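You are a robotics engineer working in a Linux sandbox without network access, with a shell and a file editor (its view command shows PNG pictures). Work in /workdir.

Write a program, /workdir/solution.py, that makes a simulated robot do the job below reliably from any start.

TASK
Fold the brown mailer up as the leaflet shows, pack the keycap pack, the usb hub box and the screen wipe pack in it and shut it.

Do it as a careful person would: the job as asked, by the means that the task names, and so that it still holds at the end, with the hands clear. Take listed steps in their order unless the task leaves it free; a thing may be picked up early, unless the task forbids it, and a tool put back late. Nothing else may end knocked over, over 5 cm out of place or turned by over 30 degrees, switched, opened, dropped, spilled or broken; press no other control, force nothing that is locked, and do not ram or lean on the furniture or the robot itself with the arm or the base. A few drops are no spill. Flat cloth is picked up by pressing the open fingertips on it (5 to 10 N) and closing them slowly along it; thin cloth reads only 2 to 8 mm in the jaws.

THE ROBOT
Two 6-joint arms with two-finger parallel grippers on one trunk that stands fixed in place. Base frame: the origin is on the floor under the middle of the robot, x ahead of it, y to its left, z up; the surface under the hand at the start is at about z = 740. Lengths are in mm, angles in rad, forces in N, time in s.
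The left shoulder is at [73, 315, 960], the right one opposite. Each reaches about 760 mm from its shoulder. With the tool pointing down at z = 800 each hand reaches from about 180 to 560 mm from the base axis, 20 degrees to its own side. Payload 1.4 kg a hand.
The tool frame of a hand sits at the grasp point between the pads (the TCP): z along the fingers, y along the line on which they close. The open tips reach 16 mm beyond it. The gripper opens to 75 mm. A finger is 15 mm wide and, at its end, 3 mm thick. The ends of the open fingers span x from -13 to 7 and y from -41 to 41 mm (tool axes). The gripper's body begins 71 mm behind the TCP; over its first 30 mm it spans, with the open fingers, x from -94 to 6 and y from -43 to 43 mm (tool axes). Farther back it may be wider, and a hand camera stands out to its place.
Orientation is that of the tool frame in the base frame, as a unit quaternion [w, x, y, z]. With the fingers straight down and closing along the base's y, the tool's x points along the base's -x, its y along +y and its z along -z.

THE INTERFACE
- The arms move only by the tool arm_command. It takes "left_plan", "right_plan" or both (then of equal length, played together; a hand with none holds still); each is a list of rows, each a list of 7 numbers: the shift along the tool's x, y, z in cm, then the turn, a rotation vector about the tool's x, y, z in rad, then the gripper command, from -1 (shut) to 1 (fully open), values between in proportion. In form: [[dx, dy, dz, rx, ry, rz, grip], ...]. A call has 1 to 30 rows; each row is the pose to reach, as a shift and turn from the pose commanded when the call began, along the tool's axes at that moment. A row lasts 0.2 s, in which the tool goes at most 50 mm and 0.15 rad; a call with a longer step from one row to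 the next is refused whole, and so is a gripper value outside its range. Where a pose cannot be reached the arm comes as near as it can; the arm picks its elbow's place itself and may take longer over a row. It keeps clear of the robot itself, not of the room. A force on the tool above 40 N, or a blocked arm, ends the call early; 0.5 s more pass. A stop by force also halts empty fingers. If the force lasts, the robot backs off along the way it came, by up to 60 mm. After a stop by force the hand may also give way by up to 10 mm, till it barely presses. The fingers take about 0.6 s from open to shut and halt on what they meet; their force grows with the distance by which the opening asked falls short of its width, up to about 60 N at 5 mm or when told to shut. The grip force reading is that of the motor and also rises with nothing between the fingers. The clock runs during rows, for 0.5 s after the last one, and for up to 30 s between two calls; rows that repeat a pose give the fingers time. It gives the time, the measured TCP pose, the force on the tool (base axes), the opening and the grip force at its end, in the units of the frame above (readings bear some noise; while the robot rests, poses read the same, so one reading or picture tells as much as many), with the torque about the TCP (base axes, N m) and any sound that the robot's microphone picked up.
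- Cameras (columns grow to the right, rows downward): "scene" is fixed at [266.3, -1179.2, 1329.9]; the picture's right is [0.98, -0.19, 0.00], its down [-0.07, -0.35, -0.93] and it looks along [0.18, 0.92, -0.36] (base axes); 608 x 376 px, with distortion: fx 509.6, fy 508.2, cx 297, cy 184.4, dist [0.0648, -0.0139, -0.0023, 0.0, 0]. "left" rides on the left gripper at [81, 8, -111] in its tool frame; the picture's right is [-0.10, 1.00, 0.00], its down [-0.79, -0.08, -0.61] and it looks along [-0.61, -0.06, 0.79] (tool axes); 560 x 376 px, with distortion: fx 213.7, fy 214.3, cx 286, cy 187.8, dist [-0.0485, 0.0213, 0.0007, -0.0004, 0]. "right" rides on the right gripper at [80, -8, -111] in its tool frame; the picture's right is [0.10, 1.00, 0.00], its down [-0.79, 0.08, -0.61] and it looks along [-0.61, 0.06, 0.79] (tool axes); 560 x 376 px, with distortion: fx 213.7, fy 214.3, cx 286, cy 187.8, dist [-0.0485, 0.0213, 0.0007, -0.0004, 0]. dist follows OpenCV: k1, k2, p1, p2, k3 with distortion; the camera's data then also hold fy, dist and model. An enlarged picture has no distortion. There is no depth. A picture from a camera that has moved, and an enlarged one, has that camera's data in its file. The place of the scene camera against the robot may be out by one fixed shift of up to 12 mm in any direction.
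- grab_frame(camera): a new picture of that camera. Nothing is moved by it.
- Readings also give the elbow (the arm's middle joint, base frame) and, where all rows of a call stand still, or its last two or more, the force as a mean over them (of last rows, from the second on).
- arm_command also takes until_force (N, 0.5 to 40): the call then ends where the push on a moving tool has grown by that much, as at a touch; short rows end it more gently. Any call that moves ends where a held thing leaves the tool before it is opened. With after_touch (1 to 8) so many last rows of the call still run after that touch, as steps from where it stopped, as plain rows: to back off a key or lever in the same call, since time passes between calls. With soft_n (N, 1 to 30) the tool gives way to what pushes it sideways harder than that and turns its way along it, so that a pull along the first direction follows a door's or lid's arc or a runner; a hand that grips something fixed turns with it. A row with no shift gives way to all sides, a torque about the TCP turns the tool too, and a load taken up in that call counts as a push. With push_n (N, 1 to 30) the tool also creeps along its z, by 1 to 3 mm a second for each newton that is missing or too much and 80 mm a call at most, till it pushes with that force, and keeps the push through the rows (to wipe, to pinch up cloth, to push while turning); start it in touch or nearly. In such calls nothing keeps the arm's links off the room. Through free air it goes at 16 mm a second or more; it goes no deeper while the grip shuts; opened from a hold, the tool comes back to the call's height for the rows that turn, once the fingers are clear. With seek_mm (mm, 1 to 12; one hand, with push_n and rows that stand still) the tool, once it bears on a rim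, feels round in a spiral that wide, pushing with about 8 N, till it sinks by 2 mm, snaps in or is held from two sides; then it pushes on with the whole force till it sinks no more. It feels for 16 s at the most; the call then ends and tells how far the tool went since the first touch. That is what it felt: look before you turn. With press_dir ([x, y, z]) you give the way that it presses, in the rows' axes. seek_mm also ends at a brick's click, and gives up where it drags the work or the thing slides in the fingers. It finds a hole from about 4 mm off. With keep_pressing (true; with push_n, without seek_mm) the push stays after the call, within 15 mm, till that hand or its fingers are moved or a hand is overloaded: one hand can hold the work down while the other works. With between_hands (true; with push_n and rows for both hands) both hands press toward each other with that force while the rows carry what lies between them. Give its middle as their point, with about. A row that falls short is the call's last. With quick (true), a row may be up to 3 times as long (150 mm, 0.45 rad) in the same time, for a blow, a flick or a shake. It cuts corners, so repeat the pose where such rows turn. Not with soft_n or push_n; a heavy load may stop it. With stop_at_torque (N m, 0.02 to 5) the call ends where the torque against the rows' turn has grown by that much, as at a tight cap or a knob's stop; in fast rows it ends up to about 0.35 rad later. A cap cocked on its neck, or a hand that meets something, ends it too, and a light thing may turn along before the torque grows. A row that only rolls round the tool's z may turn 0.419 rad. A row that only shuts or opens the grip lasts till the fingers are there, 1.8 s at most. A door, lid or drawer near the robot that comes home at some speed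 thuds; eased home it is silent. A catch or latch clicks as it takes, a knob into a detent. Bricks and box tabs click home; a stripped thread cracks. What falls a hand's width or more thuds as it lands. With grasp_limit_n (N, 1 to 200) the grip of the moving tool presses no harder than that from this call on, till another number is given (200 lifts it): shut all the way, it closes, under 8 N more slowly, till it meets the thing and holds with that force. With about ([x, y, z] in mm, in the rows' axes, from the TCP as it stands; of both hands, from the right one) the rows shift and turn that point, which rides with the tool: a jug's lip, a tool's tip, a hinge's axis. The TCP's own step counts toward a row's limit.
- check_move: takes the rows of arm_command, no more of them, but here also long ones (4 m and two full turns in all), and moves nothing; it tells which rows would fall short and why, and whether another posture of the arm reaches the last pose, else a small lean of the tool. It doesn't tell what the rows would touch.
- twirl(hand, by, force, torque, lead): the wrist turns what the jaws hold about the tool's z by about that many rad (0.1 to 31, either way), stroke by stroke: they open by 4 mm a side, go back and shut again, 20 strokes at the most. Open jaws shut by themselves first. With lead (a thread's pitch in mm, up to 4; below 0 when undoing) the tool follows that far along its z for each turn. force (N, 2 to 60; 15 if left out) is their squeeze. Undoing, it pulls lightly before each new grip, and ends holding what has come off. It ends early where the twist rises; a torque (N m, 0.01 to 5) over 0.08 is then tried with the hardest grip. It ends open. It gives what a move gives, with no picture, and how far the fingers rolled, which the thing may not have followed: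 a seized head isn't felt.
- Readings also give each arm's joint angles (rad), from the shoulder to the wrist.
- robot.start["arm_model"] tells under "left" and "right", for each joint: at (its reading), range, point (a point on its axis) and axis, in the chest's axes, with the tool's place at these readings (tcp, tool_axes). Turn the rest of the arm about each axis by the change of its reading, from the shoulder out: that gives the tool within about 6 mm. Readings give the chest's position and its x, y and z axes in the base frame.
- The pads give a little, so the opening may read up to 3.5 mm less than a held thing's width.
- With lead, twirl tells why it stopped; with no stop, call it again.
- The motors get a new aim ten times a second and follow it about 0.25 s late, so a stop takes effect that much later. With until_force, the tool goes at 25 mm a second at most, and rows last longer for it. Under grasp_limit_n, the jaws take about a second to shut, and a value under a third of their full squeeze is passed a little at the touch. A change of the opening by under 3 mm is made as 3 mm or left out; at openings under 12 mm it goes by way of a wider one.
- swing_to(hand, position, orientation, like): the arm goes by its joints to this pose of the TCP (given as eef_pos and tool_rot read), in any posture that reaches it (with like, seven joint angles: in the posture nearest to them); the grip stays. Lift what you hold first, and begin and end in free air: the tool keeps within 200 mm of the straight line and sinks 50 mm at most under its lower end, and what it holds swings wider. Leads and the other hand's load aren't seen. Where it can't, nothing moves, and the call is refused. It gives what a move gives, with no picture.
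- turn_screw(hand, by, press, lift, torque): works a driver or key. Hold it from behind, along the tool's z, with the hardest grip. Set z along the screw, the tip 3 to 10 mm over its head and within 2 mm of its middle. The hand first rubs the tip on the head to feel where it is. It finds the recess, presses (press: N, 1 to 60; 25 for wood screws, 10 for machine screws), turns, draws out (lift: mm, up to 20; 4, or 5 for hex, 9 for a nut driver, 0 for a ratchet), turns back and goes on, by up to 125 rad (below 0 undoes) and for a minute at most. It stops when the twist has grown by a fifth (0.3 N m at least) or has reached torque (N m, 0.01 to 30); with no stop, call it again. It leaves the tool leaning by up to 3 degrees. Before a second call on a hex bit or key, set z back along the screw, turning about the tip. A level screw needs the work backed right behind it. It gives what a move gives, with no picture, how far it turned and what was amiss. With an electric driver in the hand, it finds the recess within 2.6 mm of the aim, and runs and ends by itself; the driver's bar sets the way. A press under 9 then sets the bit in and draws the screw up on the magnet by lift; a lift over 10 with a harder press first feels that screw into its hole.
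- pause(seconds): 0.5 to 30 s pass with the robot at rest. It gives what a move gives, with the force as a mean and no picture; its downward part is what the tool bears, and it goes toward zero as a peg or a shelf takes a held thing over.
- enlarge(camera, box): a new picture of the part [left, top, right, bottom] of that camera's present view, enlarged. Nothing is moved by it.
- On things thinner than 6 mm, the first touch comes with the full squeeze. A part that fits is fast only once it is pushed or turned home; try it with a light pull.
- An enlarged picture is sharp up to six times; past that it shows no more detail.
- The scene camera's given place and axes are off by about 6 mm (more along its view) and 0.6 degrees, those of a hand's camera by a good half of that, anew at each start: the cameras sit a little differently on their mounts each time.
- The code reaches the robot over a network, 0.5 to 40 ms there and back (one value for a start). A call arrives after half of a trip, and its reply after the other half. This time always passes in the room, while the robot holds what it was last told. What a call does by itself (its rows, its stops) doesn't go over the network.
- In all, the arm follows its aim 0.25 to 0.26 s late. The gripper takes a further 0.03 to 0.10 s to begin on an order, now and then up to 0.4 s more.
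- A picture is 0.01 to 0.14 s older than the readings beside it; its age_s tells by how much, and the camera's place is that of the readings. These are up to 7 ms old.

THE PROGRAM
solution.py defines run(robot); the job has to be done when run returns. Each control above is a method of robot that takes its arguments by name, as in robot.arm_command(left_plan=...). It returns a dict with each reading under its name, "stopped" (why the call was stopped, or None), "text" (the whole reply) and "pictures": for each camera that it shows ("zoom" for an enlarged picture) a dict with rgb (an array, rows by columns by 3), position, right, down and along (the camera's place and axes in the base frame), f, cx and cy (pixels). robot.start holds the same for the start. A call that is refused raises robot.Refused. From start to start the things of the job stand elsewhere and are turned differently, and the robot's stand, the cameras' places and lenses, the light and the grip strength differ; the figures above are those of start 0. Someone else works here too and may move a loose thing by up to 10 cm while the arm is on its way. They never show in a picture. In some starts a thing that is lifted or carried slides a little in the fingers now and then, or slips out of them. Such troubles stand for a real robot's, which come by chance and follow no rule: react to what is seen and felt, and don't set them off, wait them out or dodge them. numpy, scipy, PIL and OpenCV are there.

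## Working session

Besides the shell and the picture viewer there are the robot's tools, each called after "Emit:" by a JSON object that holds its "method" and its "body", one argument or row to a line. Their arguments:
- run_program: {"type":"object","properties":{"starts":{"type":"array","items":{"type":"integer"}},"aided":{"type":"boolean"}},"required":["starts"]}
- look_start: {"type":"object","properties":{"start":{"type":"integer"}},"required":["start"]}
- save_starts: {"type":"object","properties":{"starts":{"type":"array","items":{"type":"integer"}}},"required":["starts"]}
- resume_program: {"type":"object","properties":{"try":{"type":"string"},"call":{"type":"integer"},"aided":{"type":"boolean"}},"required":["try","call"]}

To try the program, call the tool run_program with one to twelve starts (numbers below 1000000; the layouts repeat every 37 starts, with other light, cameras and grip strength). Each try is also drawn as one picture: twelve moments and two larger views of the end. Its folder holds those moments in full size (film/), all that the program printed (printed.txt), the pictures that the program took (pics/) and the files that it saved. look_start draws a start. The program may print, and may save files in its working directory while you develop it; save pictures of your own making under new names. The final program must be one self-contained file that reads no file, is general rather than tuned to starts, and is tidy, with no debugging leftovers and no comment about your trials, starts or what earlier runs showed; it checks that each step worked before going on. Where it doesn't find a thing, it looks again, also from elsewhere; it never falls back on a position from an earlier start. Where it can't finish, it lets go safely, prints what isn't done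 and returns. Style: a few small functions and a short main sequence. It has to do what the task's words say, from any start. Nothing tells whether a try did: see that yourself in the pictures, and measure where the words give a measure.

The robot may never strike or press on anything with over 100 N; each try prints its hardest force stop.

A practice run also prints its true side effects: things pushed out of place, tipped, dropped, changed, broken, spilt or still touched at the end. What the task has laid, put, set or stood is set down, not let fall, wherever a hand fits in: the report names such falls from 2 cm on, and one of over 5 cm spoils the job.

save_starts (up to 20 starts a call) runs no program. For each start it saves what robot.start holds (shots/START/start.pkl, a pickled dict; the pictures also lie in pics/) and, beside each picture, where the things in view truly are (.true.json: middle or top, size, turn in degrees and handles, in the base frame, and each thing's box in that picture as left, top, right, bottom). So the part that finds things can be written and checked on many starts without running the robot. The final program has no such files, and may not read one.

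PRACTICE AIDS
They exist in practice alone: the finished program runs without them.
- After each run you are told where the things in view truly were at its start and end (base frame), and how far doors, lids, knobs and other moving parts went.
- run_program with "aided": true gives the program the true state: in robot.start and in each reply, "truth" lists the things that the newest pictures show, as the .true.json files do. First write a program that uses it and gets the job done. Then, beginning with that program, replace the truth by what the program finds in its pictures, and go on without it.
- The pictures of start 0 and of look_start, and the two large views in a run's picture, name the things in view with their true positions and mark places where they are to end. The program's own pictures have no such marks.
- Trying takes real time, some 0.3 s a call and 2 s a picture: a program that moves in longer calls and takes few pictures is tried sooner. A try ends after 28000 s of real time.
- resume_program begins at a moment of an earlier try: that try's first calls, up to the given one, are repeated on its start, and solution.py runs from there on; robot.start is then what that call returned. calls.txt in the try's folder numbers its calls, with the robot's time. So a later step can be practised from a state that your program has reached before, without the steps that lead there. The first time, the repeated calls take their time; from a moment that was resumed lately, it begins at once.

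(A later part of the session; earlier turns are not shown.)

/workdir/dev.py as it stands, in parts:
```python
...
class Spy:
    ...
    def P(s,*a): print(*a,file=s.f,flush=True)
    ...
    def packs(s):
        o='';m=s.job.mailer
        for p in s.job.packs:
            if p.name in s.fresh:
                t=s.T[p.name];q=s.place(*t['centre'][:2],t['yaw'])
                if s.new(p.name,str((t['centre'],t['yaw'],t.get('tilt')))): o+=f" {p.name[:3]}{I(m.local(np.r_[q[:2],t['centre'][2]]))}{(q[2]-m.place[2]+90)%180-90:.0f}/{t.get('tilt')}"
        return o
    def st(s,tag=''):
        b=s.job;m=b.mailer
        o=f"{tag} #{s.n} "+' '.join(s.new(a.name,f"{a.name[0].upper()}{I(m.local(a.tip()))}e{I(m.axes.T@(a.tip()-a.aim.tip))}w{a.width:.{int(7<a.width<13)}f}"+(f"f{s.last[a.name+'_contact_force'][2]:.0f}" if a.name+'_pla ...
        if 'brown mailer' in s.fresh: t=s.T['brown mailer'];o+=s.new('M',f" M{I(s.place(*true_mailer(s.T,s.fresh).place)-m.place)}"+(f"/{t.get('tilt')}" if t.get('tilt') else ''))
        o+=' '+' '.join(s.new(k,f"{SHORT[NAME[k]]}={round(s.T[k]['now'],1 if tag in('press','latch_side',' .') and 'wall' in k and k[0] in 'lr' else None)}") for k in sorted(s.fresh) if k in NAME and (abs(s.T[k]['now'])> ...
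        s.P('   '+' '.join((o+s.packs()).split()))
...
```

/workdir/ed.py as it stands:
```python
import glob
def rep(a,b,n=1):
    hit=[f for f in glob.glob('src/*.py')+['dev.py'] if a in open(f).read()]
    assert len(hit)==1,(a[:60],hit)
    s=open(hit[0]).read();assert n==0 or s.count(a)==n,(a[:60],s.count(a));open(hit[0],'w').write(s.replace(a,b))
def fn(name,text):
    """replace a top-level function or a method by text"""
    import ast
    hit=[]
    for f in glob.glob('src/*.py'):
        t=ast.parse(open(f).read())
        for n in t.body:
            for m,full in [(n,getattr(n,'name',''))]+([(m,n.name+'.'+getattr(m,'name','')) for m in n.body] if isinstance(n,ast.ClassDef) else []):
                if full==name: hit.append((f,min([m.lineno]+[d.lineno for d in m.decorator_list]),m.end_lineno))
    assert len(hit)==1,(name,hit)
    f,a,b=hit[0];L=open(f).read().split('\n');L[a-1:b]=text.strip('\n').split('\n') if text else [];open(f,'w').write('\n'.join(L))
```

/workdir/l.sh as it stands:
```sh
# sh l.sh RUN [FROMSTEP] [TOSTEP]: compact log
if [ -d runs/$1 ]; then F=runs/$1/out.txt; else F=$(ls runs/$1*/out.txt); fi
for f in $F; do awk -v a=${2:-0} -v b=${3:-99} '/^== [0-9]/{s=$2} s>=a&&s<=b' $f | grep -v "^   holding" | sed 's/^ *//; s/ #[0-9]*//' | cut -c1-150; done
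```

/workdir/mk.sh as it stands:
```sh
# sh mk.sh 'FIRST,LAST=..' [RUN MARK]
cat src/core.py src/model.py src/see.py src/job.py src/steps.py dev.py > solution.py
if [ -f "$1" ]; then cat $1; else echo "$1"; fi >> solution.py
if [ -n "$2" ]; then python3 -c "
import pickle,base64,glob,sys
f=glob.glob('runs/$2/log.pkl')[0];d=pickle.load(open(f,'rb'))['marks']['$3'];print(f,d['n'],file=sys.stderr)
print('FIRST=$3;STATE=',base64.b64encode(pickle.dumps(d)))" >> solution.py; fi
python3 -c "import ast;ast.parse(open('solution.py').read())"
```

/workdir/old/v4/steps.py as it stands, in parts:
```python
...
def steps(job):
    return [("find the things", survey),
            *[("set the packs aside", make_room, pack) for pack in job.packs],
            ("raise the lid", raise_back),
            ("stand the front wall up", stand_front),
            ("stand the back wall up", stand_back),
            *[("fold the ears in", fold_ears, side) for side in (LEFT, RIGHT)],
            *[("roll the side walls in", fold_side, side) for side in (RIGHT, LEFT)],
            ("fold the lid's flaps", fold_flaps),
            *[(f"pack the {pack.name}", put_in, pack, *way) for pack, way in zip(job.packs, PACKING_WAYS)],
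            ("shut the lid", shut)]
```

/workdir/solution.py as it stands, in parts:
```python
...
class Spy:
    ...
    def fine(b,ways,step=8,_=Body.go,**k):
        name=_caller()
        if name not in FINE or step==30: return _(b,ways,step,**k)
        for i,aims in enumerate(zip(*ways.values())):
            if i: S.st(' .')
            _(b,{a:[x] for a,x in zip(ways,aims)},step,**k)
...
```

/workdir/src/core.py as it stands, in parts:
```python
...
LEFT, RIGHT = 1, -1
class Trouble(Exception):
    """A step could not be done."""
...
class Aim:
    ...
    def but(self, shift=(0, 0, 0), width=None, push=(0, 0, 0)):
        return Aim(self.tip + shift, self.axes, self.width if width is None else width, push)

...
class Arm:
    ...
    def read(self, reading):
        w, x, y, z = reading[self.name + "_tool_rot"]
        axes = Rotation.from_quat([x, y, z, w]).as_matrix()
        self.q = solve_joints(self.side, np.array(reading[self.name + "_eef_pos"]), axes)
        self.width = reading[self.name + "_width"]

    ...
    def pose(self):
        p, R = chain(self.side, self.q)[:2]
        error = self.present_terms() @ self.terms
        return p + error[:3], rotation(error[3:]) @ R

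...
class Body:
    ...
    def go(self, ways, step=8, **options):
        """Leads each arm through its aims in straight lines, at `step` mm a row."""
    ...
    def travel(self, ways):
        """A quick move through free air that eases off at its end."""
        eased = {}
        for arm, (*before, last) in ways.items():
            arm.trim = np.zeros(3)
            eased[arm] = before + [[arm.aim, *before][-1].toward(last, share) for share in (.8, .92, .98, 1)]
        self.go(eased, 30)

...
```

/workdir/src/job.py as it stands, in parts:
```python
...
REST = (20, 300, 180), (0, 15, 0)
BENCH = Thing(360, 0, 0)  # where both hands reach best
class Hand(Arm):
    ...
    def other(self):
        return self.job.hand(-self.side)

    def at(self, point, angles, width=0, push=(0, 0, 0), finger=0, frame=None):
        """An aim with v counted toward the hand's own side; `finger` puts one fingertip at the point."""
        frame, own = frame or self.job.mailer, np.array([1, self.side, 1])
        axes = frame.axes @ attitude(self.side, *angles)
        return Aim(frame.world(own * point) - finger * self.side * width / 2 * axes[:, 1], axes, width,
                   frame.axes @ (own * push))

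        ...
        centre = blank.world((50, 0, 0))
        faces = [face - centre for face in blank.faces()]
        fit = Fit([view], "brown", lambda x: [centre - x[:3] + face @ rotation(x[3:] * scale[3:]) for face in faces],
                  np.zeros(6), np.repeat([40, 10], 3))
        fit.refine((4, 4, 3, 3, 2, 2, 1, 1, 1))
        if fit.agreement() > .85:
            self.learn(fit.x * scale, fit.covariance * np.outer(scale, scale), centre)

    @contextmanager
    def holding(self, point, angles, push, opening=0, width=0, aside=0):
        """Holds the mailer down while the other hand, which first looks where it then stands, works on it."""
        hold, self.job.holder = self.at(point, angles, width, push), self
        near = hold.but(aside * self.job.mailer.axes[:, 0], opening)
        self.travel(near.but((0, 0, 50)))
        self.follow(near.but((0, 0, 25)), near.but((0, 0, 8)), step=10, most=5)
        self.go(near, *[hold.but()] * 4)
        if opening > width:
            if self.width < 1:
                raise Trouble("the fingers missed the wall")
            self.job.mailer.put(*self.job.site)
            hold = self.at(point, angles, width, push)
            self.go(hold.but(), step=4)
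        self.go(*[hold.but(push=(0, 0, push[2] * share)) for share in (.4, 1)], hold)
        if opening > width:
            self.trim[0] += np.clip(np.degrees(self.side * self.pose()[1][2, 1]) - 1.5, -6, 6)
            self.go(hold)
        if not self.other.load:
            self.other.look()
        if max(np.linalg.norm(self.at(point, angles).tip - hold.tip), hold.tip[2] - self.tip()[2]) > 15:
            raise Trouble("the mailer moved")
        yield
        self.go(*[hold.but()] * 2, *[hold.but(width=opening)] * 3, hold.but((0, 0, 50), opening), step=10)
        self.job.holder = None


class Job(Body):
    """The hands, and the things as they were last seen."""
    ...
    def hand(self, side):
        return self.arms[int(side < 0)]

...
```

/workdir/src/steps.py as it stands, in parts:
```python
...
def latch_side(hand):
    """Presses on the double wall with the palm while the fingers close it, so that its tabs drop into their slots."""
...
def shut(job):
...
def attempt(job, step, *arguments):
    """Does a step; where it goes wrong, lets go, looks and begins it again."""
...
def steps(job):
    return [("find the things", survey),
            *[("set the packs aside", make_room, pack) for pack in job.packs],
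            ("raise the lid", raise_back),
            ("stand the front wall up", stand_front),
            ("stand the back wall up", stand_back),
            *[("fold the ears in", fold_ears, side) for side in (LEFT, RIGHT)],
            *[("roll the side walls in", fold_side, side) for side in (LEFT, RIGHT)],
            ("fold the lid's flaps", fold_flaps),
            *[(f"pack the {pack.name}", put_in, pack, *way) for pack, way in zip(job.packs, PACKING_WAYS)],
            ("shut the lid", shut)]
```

```bash
cd /workdir && ls old; for v in v2 v3; do sed -n '/^def latch_side/,/^def fold_side/p' old/$v/steps.py; done; ls runs/084_start39; for r in 084_start39 084_start43 084_start63 084_start72 084_start52; do echo "## $r"; sh l.sh $r 9 10 | grep -E "^(==|latch|press|! .*click|look .*B=|roll_side .*i=)" | cut -c1-130 | head -24; done
```

```text
e1.py
e10.py
e11.py
e2.py
e3.py
e4.py
e5.py
e6.py
e7.py
e8.py
e9.py
f1.py
g1.py
g2.py
g3.py
g4.py
g5.py
geo0.py
k0.py
k1.py
v1
v2
v3
v4
def latch_side(hand):
    """Closes the double wall without clamping it and presses its top with the palm; tells whether the tabs clicked."""
    def astride(z, width, force=0):
        return hand.at((16, 89.8 - max(0, width - 10) / 4, z), (0, 44, 0), width).but(push=(0, 0, -force), up=63)
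    width, forces, clicked = 11.0, [16, 22, 26], False
    for _ in range(10):
        hand.go(*[astride(22, 16)] * 2, *[astride(22, width)] * 4, step=4)
        if abs(hand.width - 10.2) > 1:
            width = np.clip(width + (10.2 - hand.width) / 2, 9.5, 13)
            continue
        clicked = "click" in hand.go(*[astride(15, width, force) for force in np.linspace(0, forces[0], 8)],
                                     astride(15, width, forces.pop(0)), astride(16, width, 8), astride(22, width), step=3)
        if clicked or not forces:
            break
    hand.go(astride(21, 30), astride(40, 30), astride(85, 30).but((-20, 0, 0)), astride(100, 30).but((-20, 40 * hand.side, 0)))
    return clicked


def fold_side(job, side):
def latch_side(hand):
    """Closes the double wall just so far that its tabs stand over their slots, and presses them home with the palm."""
    def astride(z, width, force=0):
        return hand.at((16, 89.8 - max(0, width - 10) / 4, z), (0, 44, 0), width).but(push=(0, 0, -force), up=63)

    def press(width):
        hand.go(*[astride(26, 15)] * 4, *[astride(z, width) for z in np.linspace(26, 16, 6)],
                *[astride(15, width, force) for force in (*range(0, 19, 2), 18, 12, 6, 0)], astride(22, width), step=4)
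    gap = 9.7
    for _ in range(5):
        if not hand.clicked:
            press(gap)
            gap += np.clip(9.8 - hand.width, -.6, .6)
    if not hand.clicked:
        raise Trouble("the tabs did not click")
    press(15)
    hand.go(astride(24, 30), astride(40, 30), astride(85, 30).but((-14, 0, 0)), astride(100, 30).but((-14, 40 * hand.side, 0)))


def fold_side(job, side):
calls.txt
film
film.png
log.pkl
out.txt
pics
printed.txt
solution.py
## 084_start39
== 9 roll the side walls in call 309 t=586
look l [395 3 1] a=0.92 err[2.1 3.2 0.5] F=84(85) B=72(69) Lid=4(6) lfe=76(85)
look r [392 0 0] a=0.96 err[-0.6 2.4 -0.2] F=88(88) B=70(70) Lid=6(6) lfe=76(85)
look r [389 -1 -1] a=0.97 err[-3.3 2. 0.2] F=88(88) B=84(86) Lid=2(-0) lfe=76(85)
look r [386 -4 0] a=0.96 err[-1.4 1. -0.1] F=89(91) B=83(83) Lid=0(-0) lfe=76(85) ro=17(0)
roll_side R[0 -117 83]e[-2 -5 -2]w75 B=83 F=91 rbe=90 rfe=90 ri=11 ro=90 rt=14
roll_side L[-55 58 41]e[-2 2 -2]w3f23 R[15 -86 21]e[4 2 5]w15 M[2 -1 0] B=84 ri=102 rt=71
press L[-57 55 41]e[-4 0 -2]w3f24 R[15 -89 13]e[-1 1 -2]w10.3f22 lo=0.2 ri=109.3 ro=89.9 rt=69.4
press L[-58 55 41]e[-4 -1 -2]w3 R[13 -89 21]e[-3 1 -1]w9.7 M[1 -1 0] ri=111.0 ro=90.0 rt=68.9
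press L[-57 55 41]e[-4 -1 -2]w3 R[14 -90 20]e[-2 0 5]w8.4f29 M[2 -1 0] ri=112.5 ro=90.1 rt=67.5
press R[17 -90 27]e[1 0 5]w8.4
press L[-53 53 45]e[1 -3 2]w3 R[18 -89 17]e[2 0 2]w10.8 ri=110.1 ro=89.9 rt=70.0
== RETRY Trouble('stopped in row 18 (right hand): the force on the tool passed its limit at 40 N (the readings are from after the 
look 0 [388 -4 0] a=0.96 err[-1. 0.7 0. ] F=85(85) B=84(84) Lid=-0(-0) lfe=76(85) rfe=90(84) rbe=90(85) ro=51(51) rt=47(45) ri=66(
look l [389 -5 1] a=0.94 err[ 0.7 -0.1 0.8] F=85(85) B=86(84) Lid=-4(-0) lfe=76(85)
look r [389 -2 -1] a=0.95 err[-0.3 -0.1 -0. ] F=88(89) B=83(82) Lid=-2(-0) lfe=76(85)
look r [385 -2 -1] a=0.95 err[-2.4 0.5 0.3] F=89(89) B=86(85) Lid=-1(-1) lfe=76(85)
roll_side L[-52 56 40]e[1 2 -3]w3 R[14 -62 38]e[3 26 22]w58f8 M[13 7 4] B=92 F=88 rbe=124 rfe=89 ri=120 rw=-2 ro=84 rt=-6
== RETRY Trouble('the right hand is held back') ['fold_side:1199', 'roll_side:1162', 'check_free:655']
look 0 [397 5 2] a=0.96 err[-0.1 1.5 -0.3] F=86(85) B=84(85) Lid=2(-1) lfe=76(85) ro=50(51) rt=33(15) ri=52(70)
look l [398 6 3] a=0.93 err[1.4 1.6 0.1] F=85(85) B=85(85) Lid=-1(-1) lfe=76(85) rt=33(15) ri=52(70)
look r [391 -2 0] a=0.96 err[-1.5 -0.9 0.2] F=86(89) B=83(82) Lid=-2(-1) lfe=76(85) rt=33(15) ri=52(70)
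look r [388 -14 -1] a=0.75 err[ -2.2 -11.5 0.2] F=88(89) B=90(84) Lid=-7(-1) lfe=76(85) ro=50(27) rt=33(6)
roll_side L[-58 67 42]e[-2 2 -1]w3 R[-1 -201 88]e[-3 1 -2]w74 M[2 12 0] B=84 F=89 rfe=84 ri=56 ro=40 rt=10
## 084_start43
== 9 roll the side walls in call 338 t=653
look l [398 0 -1] a=0.96 err[-8.2 1. -0.7] F=85(84) B=67(68) Lid=7(8)
look r [405 -1 0] a=0.97 err[-3.5 1.9 -1. ] F=88(89) B=69(70) Lid=9(8)
look r [403 -2 -1] a=0.97 err[-3.8 1.8 -0.5] F=88(88) B=83(85) Lid=4(-0)
look r [401 -11 -1] a=0.97 err[-2.5 -0.3 -0.9] F=90(90) B=78(79) Lid=2(-0) ro=5(0)
look r [407 -7 -1] a=0.98 err[-4.7 0.5 -0.6] F=89(87) B=70(72) Lid=3(-0) rbe=85(88) ro=19(3)
roll_side R[0 -117 81]e[-2 -4 -4]w74 M[5 -1 1] B=72 F=86 rbe=91 rfe=90 ri=12 ro=90 rt=16
roll_side L[-65 57 43]e[3 -1 0]w2 R[17 -84 33]e[6 4 17]w25 M[6 1 1] rbe=90 ri=116 rt=39
press L[-63 59 43]e[5 0 0]w2 R[20 -90 26]e[4 0 11]w13f31 M[9 3 2] B=74 lo=0.6 ri=119.2 ro=90.0 rt=52.7
press R[22 -88 31]e[6 2 9]w13 B=75 ri=119.0 rt=53.2
press L[-62 59 43]e[6 0 0]w2 R[23 -90 22]e[7 0 7]w10.8f22 B=78 ri=118.7 ro=90.3 rt=57.9
press L[-63 58 43]e[5 0 0]w2 R[20 -91 24]e[4 -1 2]w10.5 M[7 2 1] B=79 ri=118.2 rt=59.0
press L[-62 59 43]e[5 0 0]w2 R[20 -92 20]e[4 -3 5]w9.0f24 M[6 2 1] B=81 F=87 ri=120.6 ro=90.4 rt=58.9
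press L[-64 59 43]e[4 0 0]w2f15 R[18 -93 21]e[2 -3 -1]w8.7 M[6 1 -1]/1 F=86 ri=120.9 rt=58.6
press L[-64 59 43]e[4 1 0]w2 R[19 -94 22]e[3 -4 7]w8.4f28 M[5 2 0] ri=120.0 rt=59.6
press R[21 -92 27]e[5 -2 5]w8.1 ri=119.9 rt=59.7
press L[-64 59 43]e[4 1 0]w2f14 R[19 -93 17]e[3 -3 2]w9.3f22 M[6 2 0] B=82 ri=116.1 ro=90.2 rt=63.4
press L[-65 59 43]e[3 1 0]w2 R[18 -92 22]e[2 -2 0]w9.6 M[5 2 0]/1 F=87 ri=118.5 ro=90.4 rt=61.1
== RETRY Trouble('the tabs did not click') ['fold_side:1201', 'latch_side:1180']
look 0 [406 -7 -1] a=0.96 err[-6.4 -1.4 0.1] F=86(84) B=80(82) Lid=2(-0) rfe=90(86) rbe=90(87) ro=52(52) rt=42(33) ri=74(72)
look l [403 -7 -2] a=0.93 err[-8.9 -1.5 -0.9] B=78(82) Lid=2(-0) rt=42(33)
look r [405 1 0] a=0.96 err[-3.7 -1.2 -0.6] F=88(88) B=79(80) Lid=2(-0) rt=42(33)
look r [404 1 -1] a=0.97 err[-2.7 0.2 -0.6] F=88(88) B=85(85) Lid=1(-0) rt=42(33)
roll_side L[-65 52 41]e[0 2 -2]w2 R[10 -82 16]e[-1 6 0]w16 M[4 2 2] B=84 rbe=94 rfe=94 ri=124 ro=31 rt=52
## 084_start63
== 9 roll the side walls in call 260 t=502
look l [392 2 0] a=0.91 err[3.1 1.7 0.3] F=85(85) B=71(70) Lid=7(9)
look r [394 3 0] a=0.97 err[1.4 2.5 0.6] F=89(88) B=71(71) Lid=8(8)
look r [393 2 0] a=0.97 err[1.5 3. 0.3] F=88(88) B=85(85) Lid=-0(-0)
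look r [391 -1 0] a=0.97 err[3.9 1.6 0.4] F=90(90) B=84(83) Lid=-1(-0) ro=17(0)
roll_side R[-1 -119 81]e[-3 -6 -4]w75 F=91 rbe=90 rfe=90 ri=11 ro=90 rt=14
roll_side L[-59 54 40]e[-2 2 -3]w3 R[15 -87 21]e[4 1 5]w16 M[-3 -2 0] B=84 ri=98 rt=73
! 304 heard: click, click
press L[-61 54 41]e[-4 2 -2]w3f26 R[16 -93 14]e[0 -3 -1]w9.5f22 M[-4 -2 0] B=88 F=90 lo=0.4 ri=98.9 ro=89.8 rt=81.5
press L[-63 54 41]e[-5 1 -2]w3 R[16 -92 18]e[0 -2 -4]w9.5 M[-4 -2 0]/1 F=91 ri=98.3 rt=82.1
press L[-62 54 40]e[-4 1 -3]w3 R[17 -92 13]e[1 -4 -2]w15f20 M[-4 -3 0] F=90 ri=89.3 ro=89.6 rt=90.9
press L[-62 54 40]e[-5 1 -3]w3 R[18 -90 24]e[2 -2 2]w15 ri=89.4 ro=89.5 rt=89.9
latch_side R[3 -125 100]e[1 0 0]w31 lo=0 ri=89 ro=90 rt=90
== 10 roll the side walls in call 309 t=606
look r [390 -2 0] a=0.97 err[3.1 1.4 0.3] F=89(90) B=89(88) rfe=90(90) rbe=90(90) ro=90(90) rt=90(90) ri=90(89)
look l [391 -4 0] a=0.93 err[ 3.3 -0.1 0.3] F=89(90) B=88(88) Lid=-0(-0)
look l [389 -2 0] a=0.92 err[ 2.3 -1.1 0.7] F=90(91) B=88(88) Lid=-1(-0) lo=16(0)
roll_side L[-5 121 77]e[-7 8 -9]w75 lbe=90 lfe=90 li=12 lo=90 lt=21
roll_side L[8 92 15]e[-3 4 -1]w15 R[-57 -50 43]e[-2 0 0]w3f20 li=102 lt=71
! 342 heard: click, click
press L[8 95 12]e[-8 5 -3]w9.5f26 R[-57 -49 43]e[-2 1 0]w3f22 B=89 li=93.0 lo=89.7 lt=87.4 ri=89.4 ro=89.6 rt=89.9
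press L[10 95 14]e[-6 5 -8]w9.5 R[-57 -49 43]e[-2 1 0]w3 li=90.3 lt=90.1
press L[17 92 13]e[1 3 -2]w15f21 R[-57 -49 43]e[-1 2 0]w3 li=89.5 lt=90.9
press L[18 94 23]e[2 5 1]w15 R[-57 -49 43]e[-2 2 0]w3 lo=89.6 lt=90.4
## 084_start72
== 9 roll the side walls in call 242 t=481
look l [394 1 0] a=0.95 err[ 1.4 -0.7 0.3] F=84(84) B=69(68) Lid=5(6)
look r [391 1 0] a=0.97 err[-0.7 0.3 0.2] F=88(89) B=69(69) Lid=6(6)
look r [388 0 0] a=0.95 err[-2.6 -0.4 0.8] F=89(89) B=84(85) Lid=2(-0)
look r [386 -2 0] a=0.96 err[-2.2 -2.2 0.2] F=90(90) B=83(82) Lid=-0(-0) ro=17(0)
roll_side R[-3 -118 82]e[-5 -5 -4]w75 F=91 rbe=90 rfe=90 ri=11 ro=90 rt=14
roll_side R[14 -87 19]e[3 1 3]w15 B=83 rbe=89 ri=103 rt=71
press R[13 -91 12]e[-3 -1 -3]w9.9f21 lo=0.4 rbe=90 ri=100.9 ro=90.0 rt=78.8
! 285 heard: click, click
press R[14 -89 20]e[-2 1 -2]w10.1 B=88 ri=100.7 ro=89.7 rt=79.6
press R[16 -89 12]e[0 -1 -3]w16f19 ri=90.2 ro=89.6 rt=90.2
press L[-54 55 42]e[-1 2 -1]w2 R[14 -90 20]e[-2 -2 -2]w16 ri=89.9 rt=89.5
latch_side R[3 -125 101]e[1 0 1]w30 lo=0 ri=90 ro=90 rt=90
== 10 roll the side walls in call 289 t=583
look r [387 -1 0] a=0.96 err[-1.2 -1.9 0.5] F=90(91) B=89(88) Lid=-1(-0) rfe=90(90) rbe=90(90) ro=90(90) rt=90(90) ri=90(90)
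look l [397 -3 0] a=0.96 err[ 2.7 -3. 0.9] F=90(91) B=89(88) Lid=0(-0)
look l [395 1 0] a=0.96 err[ 2. -1.7 0.4] B=89(88) Lid=0(-0) lo=20(0)
roll_side L[-1 116 82]e[-3 3 -3]w74 R[-60 -52 43]e[2 0 0]w2 lbe=90 lfe=90 li=12 lo=90 lt=18
roll_side L[13 90 20]e[2 2 4]w16 R[-60 -52 42]e[2 0 -1]w2f23 M[-1 2 -1] li=102 lt=78
! 321 heard: click, click
press L[15 94 12]e[-1 4 -3]w9.5f21 R[-60 -52 42]e[2 1 -1]w2 B=89 li=94.3 lo=89.6 lt=86.1 ri=89.9 ro=89.6 rt=89.4
press L[16 93 19]e[0 3 -3]w9.7 B=90 F=91 li=93.8 lt=86.5
press L[17 92 12]e[1 4 -3]w16f20 R[-59 -52 42]e[2 1 -1]w2 B=89 F=90 li=88.8 lt=90.7
press L[19 91 24]e[3 2 2]w16 R[-60 -52 42]e[2 1 -1]w2 lt=90.6
## 084_start52
== 9 roll the side walls in call 292 t=558
look l [389 0 1] a=0.94 err[4.4 0.8 0.8] F=83(83) B=73(70) Lid=6(9)
look r [389 1 0] a=0.97 err[ 3.6 0.4 -0.3] F=87(90) B=73(71) Lid=6(8)
look r [385 -1 -1] a=0.96 err[1.4 0.3 0.2] F=90(90) B=82(84) Lid=2(-0)
look r [389 -4 0] a=0.97 err[ 3.6 -1.9 -0.1] F=90(90) B=81(82) Lid=2(-0) ro=19(0)
roll_side R[0 -116 83]e[-2 -4 -3]w75 rbe=90 rfe=90 ri=12 ro=90 rt=15
roll_side R[16 -88 21]e[5 0 5]w14 B=83 rbe=89 ri=103 rt=71
press L[-55 58 41]e[1 2 -2]w3 R[17 -93 12]e[1 -3 -3]w9.3f20 lo=0.4 rbe=90 ri=104.9 ro=89.8 rt=75.3
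press L[-57 57 41]e[-1 2 -2]w3 R[13 -91 16]e[-3 -2 -6]w9.7 M[-5 1 -1]/1 F=91 ri=104.7 rt=75.5
! 336 heard: click, click
press L[-56 57 41]e[0 1 -2]w3 R[16 -93 12]e[0 -3 -3]w9.9f21 M[-5 1 -1] F=90 ri=99.8 ro=89.7 rt=80.3
press R[15 -92 21]e[-1 -2 -1]w10.0 B=88 F=91 ri=100.3 rt=79.9
press R[17 -91 11]e[1 -3 -4]w16f18 ri=91.2 ro=90.1 rt=89.2
press R[16 -90 24]e[0 -2 2]w16 ri=89.8 ro=89.6 rt=89.5
latch_side R[1 -126 100]e[-1 -1 0]w30 lo=0 ri=90 ro=90 rt=90
== 10 roll the side walls in call 341 t=665
look r [390 -5 -1] a=0.97 err[ 5.4 -2.3 0.1] F=90(91) B=87(88) Lid=1(-0) rfe=90(90) rbe=90(90) ro=90(90) rt=90(90) ri=90(90)
look l [391 0 1] a=0.96 err[ 3.2 -1.9 0.6] F=91(90) B=89(88) Lid=-1(-0)
look l [390 2 1] a=0.95 err[ 2.9 -2.3 1.1] F=89(90) B=88(88) Lid=-2(-0) lo=14(0)
roll_side L[-2 118 81]e[-4 6 -4]w74 lbe=90 lfe=90 li=12 lo=90 lt=16
roll_side L[13 89 19]e[2 1 3]w15 R[-56 -52 43]e[1 1 0]w3f21 M[-2 0 -2] li=102 lt=72
! 375 heard: click, click
press L[16 95 14]e[0 5 -1]w9.4f23 R[-56 -51 42]e[1 2 -1]w3f21 M[-3 2 -1] B=89 li=92.0 lo=89.6 lt=88.4 ri=89.9 ro=89.6 rt=89.5
press L[13 95 15]e[-3 5 -7]w9.6 R[-57 -51 42]e[0 2 -1]w3 M[-4 3 0] li=90.9 lo=89.7 lt=89.6
```

```bash
cd /workdir
cat > e.py <<'E'
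from ed import *
fn('latch_side','''def latch_side(hand):
    """Closes the double wall lightly, so that its tabs stand over their slots, and presses them home with the palm."""
    def astride(z, width, force=0):
        aim = hand.at((17, 89.8 - max(0, width - 10) / 4, z), (0, 44, 0), width, (0, 0, -force))
        aim.twist = np.cross(aim.push, 63 * aim.axes[:, 2])
        return aim

    def press(width):
        hand.go(*[astride(15, width, force) for force in (*range(0, 19, 2), 18, 18, 12, 6, 0, 0)], step=4)
        hand.go(*[astride(21, 15)] * 4)
    gap = 9.7
    for _ in range(16):
        hand.go(*[astride(21, 15)] * 3, *[astride(21, gap)] * 6)
        gap += np.clip(9.7 - hand.width, -.8, .8) / 3
        if 9.1 < hand.width < 10.3:
            press(hand.aim.width)
            press(15)
        if hand.clicked:
            press(15)
            return hand.go(astride(24, 30), astride(40, 30), astride(85, 30).but((-14, 0, 0)),
                           astride(100, 30).but((-14, 40 * hand.side, 0)))
    raise Trouble("the tabs did not click")
''')
rep("fold_side, side) for side in (LEFT, RIGHT)]","fold_side, side) for side in (RIGHT, LEFT)]")
E
python3 e.py; sed -i "s/and 'wall' in k and k\[0\] in 'lr' else None/and 'wall' in k else None/" dev.py; sh mk.sh "LAST=10;TRIES=1" 086_start27 9
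```

```text
runs/086_start27/log.pkl 308
```

Emit:
{"method": "resume_program", "body": {
  "try": "086_start27",
  "call": 308,
  "aided": true
}}

```text
start 27: the program ran to its end; ended at 801 s after 94 calls; force stops 0; side effects: parcel front is still touched; parcel right side is still touched; parcel right inner is still touched; picture: runs/097_start27/film.png
truly, at the start (base frame, mm): brown mailer middle [443.0, 89.0, 741.0], turned -72.0 degrees; keycap pack middle [496.0, 443.0, 749.0], turned 73.0 degrees; brown mailer inside top [447.0, 90.0, 743.0], turned -72.0 degrees; usb hub box middle [599.0, 349.0, 749.0], turned 87.0 degrees; screen wipe pack middle [429.0, -260.0, 748.0], turned 69.0 degrees; brown mailer right front ear middle [395.0, -47.0, 741.0], turned to -0.0 degrees (shut 90.0, open 0.0); brown mailer front wall middle [360.0, 63.0, 741.0], turned to 0.0 degrees (shut 90.0, open 0.0); brown mailer right outer wall middle [481.0, -30.0, 741.0], turned to -0.0 degrees (shut 90.0, open 0.0); brown mailer right wall top middle [492.0, -63.0, 741.0], turned to 0.0 degrees (shut 90.0, open 0.0); brown mailer left front ear middle [326.0, 173.0, 741.0], turned to -0.0 degrees (shut 90.0, open 0.0); brown mailer right inner wall middle [502.0, -96.0, 741.0], turned to 0.0 degrees (shut 90.0, open 0.0); brown mailer left outer wall middle [405.0, 208.0, 741.0], turned to -0.0 degrees (shut 90.0, open 0.0); brown mailer right back ear middle [561.0, 6.0, 741.0], turned to 0.0 degrees (shut 90.0, open 0.0); brown mailer back wall middle [527.0, 116.0, 741.0], turned to -0.0 degrees (shut 90.0, open 0.0); brown mailer left inner wall middle [385.0, 274.0, 741.0], turned to 0.0 degrees (shut 90.0, open 0.0); brown mailer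 left wall top middle [395.0, 242.0, 741.0], turned to 0.0 degrees (shut 90.0, open 0.0)
truly, at the end (base frame, mm): brown mailer middle [409.0, -25.0, 741.0], turned -87.0 degrees; brown mailer inside top [413.0, -25.0, 743.0], turned -87.0 degrees; screen wipe pack middle [503.0, -319.0, 748.0], turned 12.0 degrees; brown mailer right inner wall middle [413.0, -112.0, 776.0], turned to 116.2 degrees (shut 90.0, open 0.0); brown mailer right outer wall middle [414.0, -118.0, 773.0], turned to 90.4 degrees (shut 90.0, open 0.0); brown mailer right wall top middle [413.0, -115.0, 806.0], turned to 63.6 degrees (shut 90.0, open 0.0); brown mailer right front ear middle [383.0, -116.0, 771.0], turned to 90.0 degrees (shut 90.0, open 0.0); brown mailer right back ear middle [449.0, -113.0, 774.0], turned to 90.0 degrees (shut 90.0, open 0.0); brown mailer left front ear middle [373.0, 65.0, 771.0], turned to 86.7 degrees (shut 90.0, open 0.0); brown mailer front wall middle [353.0, -28.0, 773.0], turned to 91.4 degrees (shut 90.0, open 0.0); brown mailer left back ear middle [439.0, 68.0, 774.0], turned to 86.1 degrees (shut 90.0, open 0.0); brown mailer left outer wall middle [402.0, 100.0, 742.0], turned to 0.2 degrees (shut 90.0, open 0.0); brown mailer back wall middle [469.0, -22.0, 773.0], turned to 83.2 degrees (shut 90.0, open 0.0); brown mailer right lid wing middle [486.0, -126.0, 859.0], turned to -0.2 degrees (shut 90.0, open 0.0); brown mailer left wall top middle [401.0, 135.0, 742.0], turned to 0.1 degrees (shut 90.0, open 0.0); brown mailer lid middle [481.0, -21.0, 858.0], turned to -1.8 degrees (shut 90.0, open 0.0)
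truly, parts that move: brown mailer right front ear turns from 90 (shut) to 0 (open) degrees: -0 at the start, -0 to 90 on the way, 90 at the end; brown mailer front wall turns from 90 (shut) to 0 (open) degrees: 0 at the start, 0 to 92 on the way, 91.4 at the end; brown mailer right outer wall turns from 90 (shut) to 0 (open) degrees: -0 at the start, -0 to 90.4 on the way, 90.4 at the end; brown mailer right wall top turns from 90 (shut) to 0 (open) degrees: 0 at the start, -0.3 to 71.2 on the way, 63.6 at the end; brown mailer left front ear turns from 90 (shut) to 0 (open) degrees: -0 at the start, -0 to 86.7 on the way, 86.7 at the end; brown mailer right inner wall turns from 90 (shut) to 0 (open) degrees: 0 at the start, 0 to 116.2 on the way, 116.2 at the end; brown mailer left outer wall turns from 90 (shut) to 0 (open) degrees: -0 at the start, -0 to 0.4 on the way, 0.2 at the end; brown mailer right back ear turns from 90 (shut) to 0 (open) degrees: 0 at the start, 0 to 90.2 on the way, 90 at the end
```

```bash
cd /workdir && sh l.sh 097 9 10 | grep -E "^(==|latch|press|!|roll_side .*i=)"
```

```text
== 9 roll the side walls in call 308 t=581
roll_side R[0 -120 82]e[-2 -7 -3]w75 rbe=90 rfe=90 ri=11 ro=90 rt=14
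roll_side L[-53 51 42]e[-1 0 -1]w2 R[16 -90 19]e[5 -2 3]w15 F=91 ri=107 rt=67
latch_side R[17 -92 19]e[0 -2 -2]w10.1 B=83.5 F=91.4 ri=112.5 ro=90.1 rt=66.8
press L[-52 51 42]e[0 0 -1]w2 R[19 -91 16]e[2 -1 1]w10.6 M[1 1 1] F=91.3 ri=110.7 rt=68.2
press R[19 -88 24]e[2 0 3]w15 M[1 1 0] F=91.4 ri=108.2 ro=89.6 rt=64.9
press R[19 -89 16]e[2 0 1]w15f10 F=91.3 ri=104.0 rt=70.7
press R[19 -89 19]e[2 0 -2]w15 ri=104.7 rt=69.2
latch_side R[20 -92 20]e[3 -3 -1]w9.0 M[1 1 1] ri=113.8 ro=90.3 rt=66.1
latch_side R[20 -92 20]e[3 -2 -1]w10.1 M[1 1 0] F=91.4 ri=113.7 ro=90.1 rt=65.2
press R[20 -91 16]e[3 -2 1]w10.1f8 F=91.3 ri=109.5 ro=89.9 rt=69.6
press L[-52 51 42]e[0 -1 -1]w2 R[19 -88 21]e[2 0 0]w15 F=91.4 ri=108.0 ro=89.6 rt=65.3
press L[-52 51 42]e[0 0 -1]w2 R[20 -89 16]e[3 -1 1]w15 F=91.3 rbe=89 ri=103.1 ro=89.5 rt=71.2
press L[-52 51 42]e[0 -1 -1]w2 R[19 -89 25]e[2 -1 4]w15 ri=105.4 rt=67.5
latch_side R[19 -92 25]e[2 -3 4]w9.7 M[1 0 0] F=91.4 rbe=90 ri=114.4 ro=90.3 rt=65.1
press R[20 -93 16]e[3 -3 1]w9.9f8 B=83.4 F=91.3 ri=110.4 ro=90.0 rt=69.2
press R[20 -90 23]e[3 -1 2]w15 F=91.4 ri=107.6 ro=89.6 rt=66.0
press R[22 -89 16]e[5 -1 1]w15f9 F=91.3 ri=103.8 rt=70.8
press R[20 -89 21]e[3 -1 0]w15 ri=105.3 rt=68.6
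latch_side R[20 -93 22]e[3 -3 1]w9.4 F=91.4 ri=114.8 ro=90.3 rt=65.0
press R[21 -93 16]e[4 -3 1]w9.7f11 F=91.3 ri=111.0 ro=90.0 rt=68.9
press R[21 -90 22]e[4 -1 1]w15 F=91.4 ri=108.0 ro=89.7 rt=66.1
press R[23 -90 16]e[6 -2 1]w15 F=91.3 ri=104.2 ro=89.6 rt=70.6
press R[21 -90 23]e[4 -1 2]w15 ri=106.2 rt=67.8
latch_side R[20 -93 24]e[3 -4 3]w8.7 F=91.4 ri=114.3 ro=90.3 rt=65.5
latch_side R[20 -93 24]e[3 -3 3]w10.1 ro=90.1 rt=64.5
press R[21 -93 16]e[4 -3 1]w10.1f9 F=91.3 ri=110.0 ro=89.9 rt=69.4
press R[20 -90 25]e[3 -2 4]w15 F=91.4 ri=107.2 ro=89.6 rt=65.8
press R[19 -90 16]e[2 -1 1]w15 F=91.3 rbe=89 ri=103.3 ro=89.5 rt=71.1
press R[18 -89 21]e[1 -1 0]w15 rbe=90 ri=105.1 ro=89.6 rt=68.5
latch_side R[19 -93 21]e[2 -3 0]w9.9 F=91.4 ri=113.8 ro=90.1 rt=65.3
press L[-52 50 42]e[0 -1 -1]w2 R[21 -94 16]e[4 -4 1]w9.9f12 F=91.3 ri=109.7 ro=89.9 rt=69.7
press R[19 -90 18]e[2 -1 -3]w15 F=91.4 ri=106.4 ro=89.6 rt=67.7
press R[21 -91 16]e[4 -2 1]w15f9 F=91.3 rbe=89 ri=103.5 rt=71.0
press R[21 -90 21]e[4 -2 0]w15 rbe=90 ri=105.2 rt=68.6
latch_side R[20 -94 21]e[3 -4 0]w9.0 F=91.4 ri=114.5 ro=90.4 rt=65.3
latch_side R[20 -93 21]e[3 -3 0]w10.1 ri=114.4 ro=90.1 rt=64.6
press R[21 -94 16]e[4 -4 1]w10.1f10 F=91.3 ri=109.8 ro=89.9 rt=69.4
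press R[21 -92 19]e[4 -3 -2]w15 M[1 -1 0] F=91.4 ri=108.2 ro=89.7 rt=66.9
press R[23 -90 16]e[6 -2 1]w15 F=91.3 rbe=89 ri=103.0 ro=89.5 rt=71.2
press L[-52 50 42]e[0 -2 -1]w2 R[21 -90 25]e[4 -2 4]w15 M[2 -1 0] B=83.3 ri=105.2 rt=67.8
latch_side R[21 -94 25]e[4 -4 4]w9.9 F=91.4 rbe=90 ri=114.9 ro=90.2 rt=64.0
press L[-52 50 41]e[0 -2 -2]w2 R[21 -92 16]e[4 -3 1]w9.9 F=91.3 ri=110.2 ro=89.9 rt=69.3
press L[-52 50 42]e[0 -2 -1]w2 R[20 -90 21]e[3 -1 0]w15 F=91.4 ri=107.1 ro=89.6 rt=66.6
press L[-52 50 41]e[0 -2 -2]w2 R[21 -90 16]e[4 -2 1]w15 F=91.3 ri=103.7 rt=70.9
press L[-52 50 42]e[0 -2 -1]w2 R[20 -91 21]e[3 -2 0]w15 ri=105.4 rt=68.6
latch_side R[20 -94 21]e[3 -4 0]w9.0 F=91.4 ri=114.8 ro=90.3 rt=65.1
latch_side R[20 -93 22]e[3 -3 1]w9.9 ri=115.0 ro=90.4 rt=64.1
press L[-52 50 41]e[0 -2 -2]w2 R[21 -93 16]e[4 -3 1]w9.9f9 F=91.3 ri=110.2 ro=89.9 rt=69.3
press L[-52 50 42]e[0 -2 -1]w2 R[21 -90 23]e[4 -2 2]w15 F=91.4 ri=108.6 ro=89.7 rt=64.9
press L[-52 50 42]e[1 -2 -1]w2 R[23 -91 16]e[6 -2 1]w15 F=91.3 ri=104.9 ro=89.6 rt=69.5
press L[-52 50 42]e[0 -2 -1]w2 R[21 -90 23]e[4 -2 2]w15 B=83.2 F=91.4 ri=106.3 rt=67.3
latch_side L[-52 50 42]e[1 -2 -1]w2 R[20 -92 23]e[3 -2 2]w13 ri=111.6 ro=89.9 rt=64.0
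latch_side L[-51 50 42]e[1 -2 -1]w2 R[20 -94 23]e[3 -4 2]w8.5 ri=115.9 ro=90.3 rt=63.9
latch_side R[20 -94 23]e[3 -4 2]w9.0 ri=116.2 ro=90.4 rt=63.6
== FAIL Trouble('the tabs did not click') ['run:1496', 'fold_side:1205', 'latch_side:1186']
```

```bash
cd /workdir
cat > e.py <<'E'
from ed import *
rep("""            self.trim[0] += np.clip(np.degrees(self.side * self.pose()[1][2, 1]) - 1.5, -6, 6)
            self.go(hold)
""","""            self.lean_wall(1.5, 1)
""")
rep("""    @contextmanager
    def holding(""",'''    def lean_wall(self, angle, moves=3):
        """Shifts the hand that pinches the front wall till that leans outward by this angle."""
        for _ in range(moves):
            miss = np.degrees(self.side * self.pose()[1][2, 1]) - angle
            if abs(miss) > .7:
                self.trim[0] += np.clip(miss, -6, 6)
                self.go(*[self.aim] * 2)

    @contextmanager
    def holding(''')
rep("""        hand.go(*[astride(21, 15)] * 3, *[astride(21, gap)] * 6)
""","""        hand.other.lean_wall(3.5)
        hand.go(*[astride(21, 15)] * 3, *[astride(21, gap)] * 6)
""")
E
python3 e.py; python3 - <<'E'
s=open('dev.py').read()
s=s.replace("""        S.P('   '+' '.join((o+s.packs()).split()))""","""        if tag=='lean_wall': o+=f" est={90-np.degrees(b.holder.side*b.holder.pose()[1][2,1]):.1f}"
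        S.P('   '+' '.join((o+s.packs()).split()))""").replace("tag in('press','latch_side',' .')","tag in('press','latch_side',' .','lean_wall')")
open('dev.py','w').write(s)
E
sh mk.sh "LAST=10;TRIES=1" 086_start27 9
```

```text
runs/086_start27/log.pkl 308
```

Emit:
{"method": "resume_program", "body": {
  "try": "086_start27",
  "call": 308,
  "aided": true
}}

```text
start 27: the program ran to its end; ended at 783 s after 100 calls; force stops 0; side effects: none; picture: runs/098_start27/film.png
truly, at the start (base frame, mm): brown mailer middle [443.0, 89.0, 741.0], turned -72.0 degrees; keycap pack middle [496.0, 443.0, 749.0], turned 73.0 degrees; brown mailer inside top [447.0, 90.0, 743.0], turned -72.0 degrees; usb hub box middle [599.0, 349.0, 749.0], turned 87.0 degrees; screen wipe pack middle [429.0, -260.0, 748.0], turned 69.0 degrees; brown mailer right front ear middle [395.0, -47.0, 741.0], turned to -0.0 degrees (shut 90.0, open 0.0); brown mailer front wall middle [360.0, 63.0, 741.0], turned to 0.0 degrees (shut 90.0, open 0.0); brown mailer right outer wall middle [481.0, -30.0, 741.0], turned to -0.0 degrees (shut 90.0, open 0.0); brown mailer right wall top middle [492.0, -63.0, 741.0], turned to 0.0 degrees (shut 90.0, open 0.0); brown mailer left front ear middle [326.0, 173.0, 741.0], turned to -0.0 degrees (shut 90.0, open 0.0); brown mailer right inner wall middle [502.0, -96.0, 741.0], turned to 0.0 degrees (shut 90.0, open 0.0); brown mailer left outer wall middle [405.0, 208.0, 741.0], turned to -0.0 degrees (shut 90.0, open 0.0); brown mailer right back ear middle [561.0, 6.0, 741.0], turned to 0.0 degrees (shut 90.0, open 0.0); brown mailer back wall middle [527.0, 116.0, 741.0], turned to -0.0 degrees (shut 90.0, open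 0.0); brown mailer left inner wall middle [385.0, 274.0, 741.0], turned to 0.0 degrees (shut 90.0, open 0.0); brown mailer left wall top middle [395.0, 242.0, 741.0], turned to 0.0 degrees (shut 90.0, open 0.0)
truly, at the end (base frame, mm): brown mailer middle [406.0, -23.0, 741.0], turned -89.0 degrees; keycap pack middle [496.0, 443.0, 749.0], turned 73.0 degrees; brown mailer inside top [410.0, -23.0, 743.0], turned -89.0 degrees; usb hub box middle [371.0, 497.0, 749.0], turned 27.0 degrees; screen wipe pack middle [503.0, -319.0, 748.0], turned 12.0 degrees; brown mailer left wall top middle [404.0, 68.0, 805.0], turned to 88.5 degrees (shut 90.0, open 0.0); brown mailer left lid wing middle [463.0, 84.0, 860.0], turned to 0.8 degrees (shut 90.0, open 0.0); brown mailer right wall top middle [409.0, -113.0, 805.0], turned to 89.9 degrees (shut 90.0, open 0.0); brown mailer left outer wall middle [404.0, 71.0, 773.0], turned to 89.6 degrees (shut 90.0, open 0.0); brown mailer left inner wall middle [404.0, 64.0, 774.0], turned to 90.9 degrees (shut 90.0, open 0.0); brown mailer left front ear middle [372.0, 67.0, 772.0], turned to 89.5 degrees (shut 90.0, open 0.0); brown mailer left back ear middle [436.0, 68.0, 772.0], turned to 89.5 degrees (shut 90.0, open 0.0); brown mailer front wall middle [349.0, -24.0, 773.0], turned to 89.0 degrees (shut 90.0, open 0.0); brown mailer right inner wall middle [409.0, -109.0, 774.0], turned to 89.5 degrees (shut 90.0, open 0.0); brown mailer right outer wall middle [409.0, -116.0, 773.0], turned to 89.6 degrees (shut 90.0, open 0.0); brown mailer right back ear middle [440.0, -112.0, 772.0], turned to 89.5 degrees (shut 90.0, open 0.0)
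truly, parts that move: brown mailer right front ear turns from 90 (shut) to 0 (open) degrees: -0 at the start, -0 to 90 on the way, 89.5 at the end; brown mailer front wall turns from 90 (shut) to 0 (open) degrees: 0 at the start, 0 to 92 on the way, 89 at the end; brown mailer right outer wall turns from 90 (shut) to 0 (open) degrees: -0 at the start, -0 to 90.4 on the way, 89.6 at the end; brown mailer right wall top turns from 90 (shut) to 0 (open) degrees: 0 at the start, -0.3 to 91 on the way, 89.9 at the end; brown mailer left front ear turns from 90 (shut) to 0 (open) degrees: -0 at the start, -0 to 90 on the way, 89.5 at the end; brown mailer right inner wall turns from 90 (shut) to 0 (open) degrees: 0 at the start, 0 to 109.2 on the way, 89.5 at the end; brown mailer left outer wall turns from 90 (shut) to 0 (open) degrees: -0 at the start, -0 to 90.4 on the way, 89.6 at the end; brown mailer right back ear turns from 90 (shut) to 0 (open) degrees: 0 at the start, 0 to 90.2 on the way, 89.5 at the end
```

```bash
cd /workdir && sh l.sh 098 9 10 | grep -E "^(==|latch|press|!|roll_side .*i=|lean_wall)" | head -50
```

```text
== 9 roll the side walls in call 308 t=581
lean_wall L[-57 55 40]e[-1 3 -3]w2f13 B=71.1 F=88.3
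roll_side R[-2 -119 81]e[-4 -6 -4]w75 rbe=90 rfe=90 ri=11 ro=90 rt=14
roll_side R[16 -88 18]e[5 0 2]w15 F=91 ri=106 rt=68
lean_wall L[-54 54 40]e[-4 2 -3]w2f13 B=83.5 F=89.3 ri=106.6 ro=89.6 rt=67.5
lean_wall L[-54 54 40]e[-4 2 -3]w2f12 F=88.7
lean_wall L[-55 54 40]e[-5 2 -3]w2f11 F=88.0
latch_side L[-55 54 40]e[-5 2 -3]w2 R[18 -90 22]e[1 0 1]w9.2 M[3 3 1] B=83.3 F=87.2 ri=109.2 ro=90.1 rt=70.9
! 354 heard: click, click
press R[19 -91 14]e[2 -1 -1]w9.9 B=87.2 F=87.3 ri=98.4 ro=89.6 rt=81.6
press R[20 -89 23]e[3 0 2]w15 B=87.5 F=87.4 ri=97.8 rt=81.5
press R[18 -88 13]e[1 0 -2]w15 B=87.9 ri=89.5 ro=89.7 rt=90.8
press L[-55 55 40]e[-5 2 -3]w2 R[19 -88 21]e[2 1 0]w15 F=87.5 ri=89.6 ro=89.5 rt=89.8
press R[17 -89 13]e[0 -1 -2]w15 ri=89.3 ro=89.7 rt=91.0
press R[18 -89 23]e[1 0 2]w15 F=87.6 ri=89.4 ro=89.5 rt=89.9
latch_side R[4 -126 100]e[1 -1 0]w30 F=87.7
== 10 roll the side walls in call 361 t=692
lean_wall R[-55 -53 42]e[1 -1 -1]w2f14 M[0 3 -1]/1 B=88.0 F=90.3 ri=89.4 ro=89.6 rt=89.9
roll_side L[0 118 81]e[-2 5 -4]w75 lbe=90 lfe=90 li=12 lo=90 lt=16
roll_side L[15 87 23]e[4 -1 7]w19 R[-59 -54 42]e[0 -2 -1]w2 M[-5 1 -2] li=90 lt=78
! STOPPED 392 stopped in row 1 (left hand): the held thing left the tool; the commanded pose is now the measured one
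lean_wall L[14 90 22]e[3 2 6]w16 R[-60 -54 42]e[-1 -2 -1]w2f16 B=88.1 F=90.3 li=106.8 lo=89.7 lt=69.7 ri=89.5 ro=89.6 rt=89.9
lean_wall R[-61 -54 42]e[-2 -2 -1]w2f14 M[-5 1 -2]/1
lean_wall R[-61 -54 43]e[-3 -2 0]w2f14 M[-5 1 -2]/2 li=106.7
latch_side L[16 92 23]e[-1 2 2]w9.0 R[-61 -54 42]e[-3 -2 -1]w2 M[-5 1 -2]/1 B=87.5 F=90.2 li=108.2 lo=89.9 lt=71.9
lean_wall L[16 92 23]e[-1 2 2]w9.9 R[-62 -54 42]e[-3 -2 -1]w2f15 M[-5 1 -2]/2 B=87.7 F=90.1 li=104.0 lo=89.8 lt=75.7
lean_wall L[16 91 23]e[-1 2 2]w9.9 R[-63 -54 42]e[-4 -3 -1]w2f13 B=87.8 F=89.8 li=102.2 lo=89.7 lt=77.5
lean_wall F=89.7 li=101.8 lt=77.9 ro=89.5
latch_side L[18 92 25]e[1 2 4]w10.3 R[-63 -54 42]e[-4 -3 -1]w2 F=89.6 li=101.2 lt=78.1
lean_wall R[-63 -54 42]e[-4 -3 -1]w2f13 lt=78.2
lean_wall L[18 92 25]e[1 2 4]w10.1 R[-63 -55 42]e[-5 -3 -1]w2f12 F=89.5 lt=78.3
lean_wall R[-64 -55 42]e[-5 -3 -1]w2f13 F=89.2
! 404 heard: click, click
latch_side L[18 92 25]e[1 2 4]w9.0 R[-64 -54 42]e[-5 -3 -1]w2 B=91.1 li=99.9 lo=90.0 lt=80.4 ro=89.6
press L[22 91 15]e[5 2 0]w16 R[-64 -55 42]e[-5 -3 -1]w2 M[-5 1 -2] B=89.2 F=87.2 li=90.9 lo=90.3 lt=89.5 ro=89.5
press L[18 94 23]e[1 5 2]w16 M[-5 1 -2]/2 B=91.1 F=88.6 lo=89.6 lt=88.5 ro=89.6
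latch_side L[4 126 100]e[0 1 0]w30 R[-64 -55 42]e[-6 -3 -1]w2 F=88.7
== END call 408 t=783
```

```bash
cd /workdir
cat > e.py <<'E'
from ed import *
fn('latch_side','''def latch_side(hand):
    """Presses on the double wall with the palm while the fingers close it, so that its tabs drop into their slots."""
    def astride(z, width, force=0):
        aim = hand.at((17, 89.8 - max(0, width - 10) / 4, z), (0, 44, 0), width, (0, 0, -force))
        aim.twist = np.cross(aim.push, 63 * aim.axes[:, 2])
        return aim

    def press(width, force=16):
        hand.go(*[astride(22, 15)] * 3, *[astride(15, 15, share * force) for share in np.linspace(0, 1, 9)], step=4)
        hand.go(*[astride(15, width, share * force) for share in (1, 1, 1, 1, 1, .7, .3, 0, 0)])
    for lean, force in np.linspace((3, 16), (6, 22), 6):
        if not hand.clicked and not hand.other.clicked:
            hand.other.lean_wall(lean)  # else the top of the double wall lands on the front wall's edge
        if not hand.clicked:
            press(8, force)
            press(15, force)
    if not hand.clicked:
        raise Trouble("the tabs did not click")
    press(15, 18)
    hand.go(astride(24, 30), astride(40, 30), astride(85, 30).but((-14, 0, 0)), astride(100, 30).but((-14, 40 * hand.side, 0)))
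''')
E
python3 e.py; cat >> src/steps.py <<'E'


def run(robot):
    job = Job(robot)
    undone = steps(job)
    try:
        while undone:
            attempt(job, *undone[0][1:])
            undone.pop(0)
        print("The mailer is folded, packed and shut.")
    except (Trouble, robot.Refused) as trouble:
        print(f"Stopped, as {trouble}. Not done:", ", ".join(dict.fromkeys(name for name, *_ in undone)))
    with suppress(Trouble, robot.Refused):
        job.travel({hand: [hand.at(*REST, 75, frame=BENCH)] for hand in job.arms})
E
cat > fin.sh <<'E'
cat src/core.py src/model.py src/see.py src/job.py src/steps.py > solution.py; python3 -c "import ast;ast.parse(open('solution.py').read())"; wc -l solution.py
E
mkdir -p old/v5; cp src/*.py old/v5/; sh mk.sh "LAST=15"
```

```text
(no output)
```

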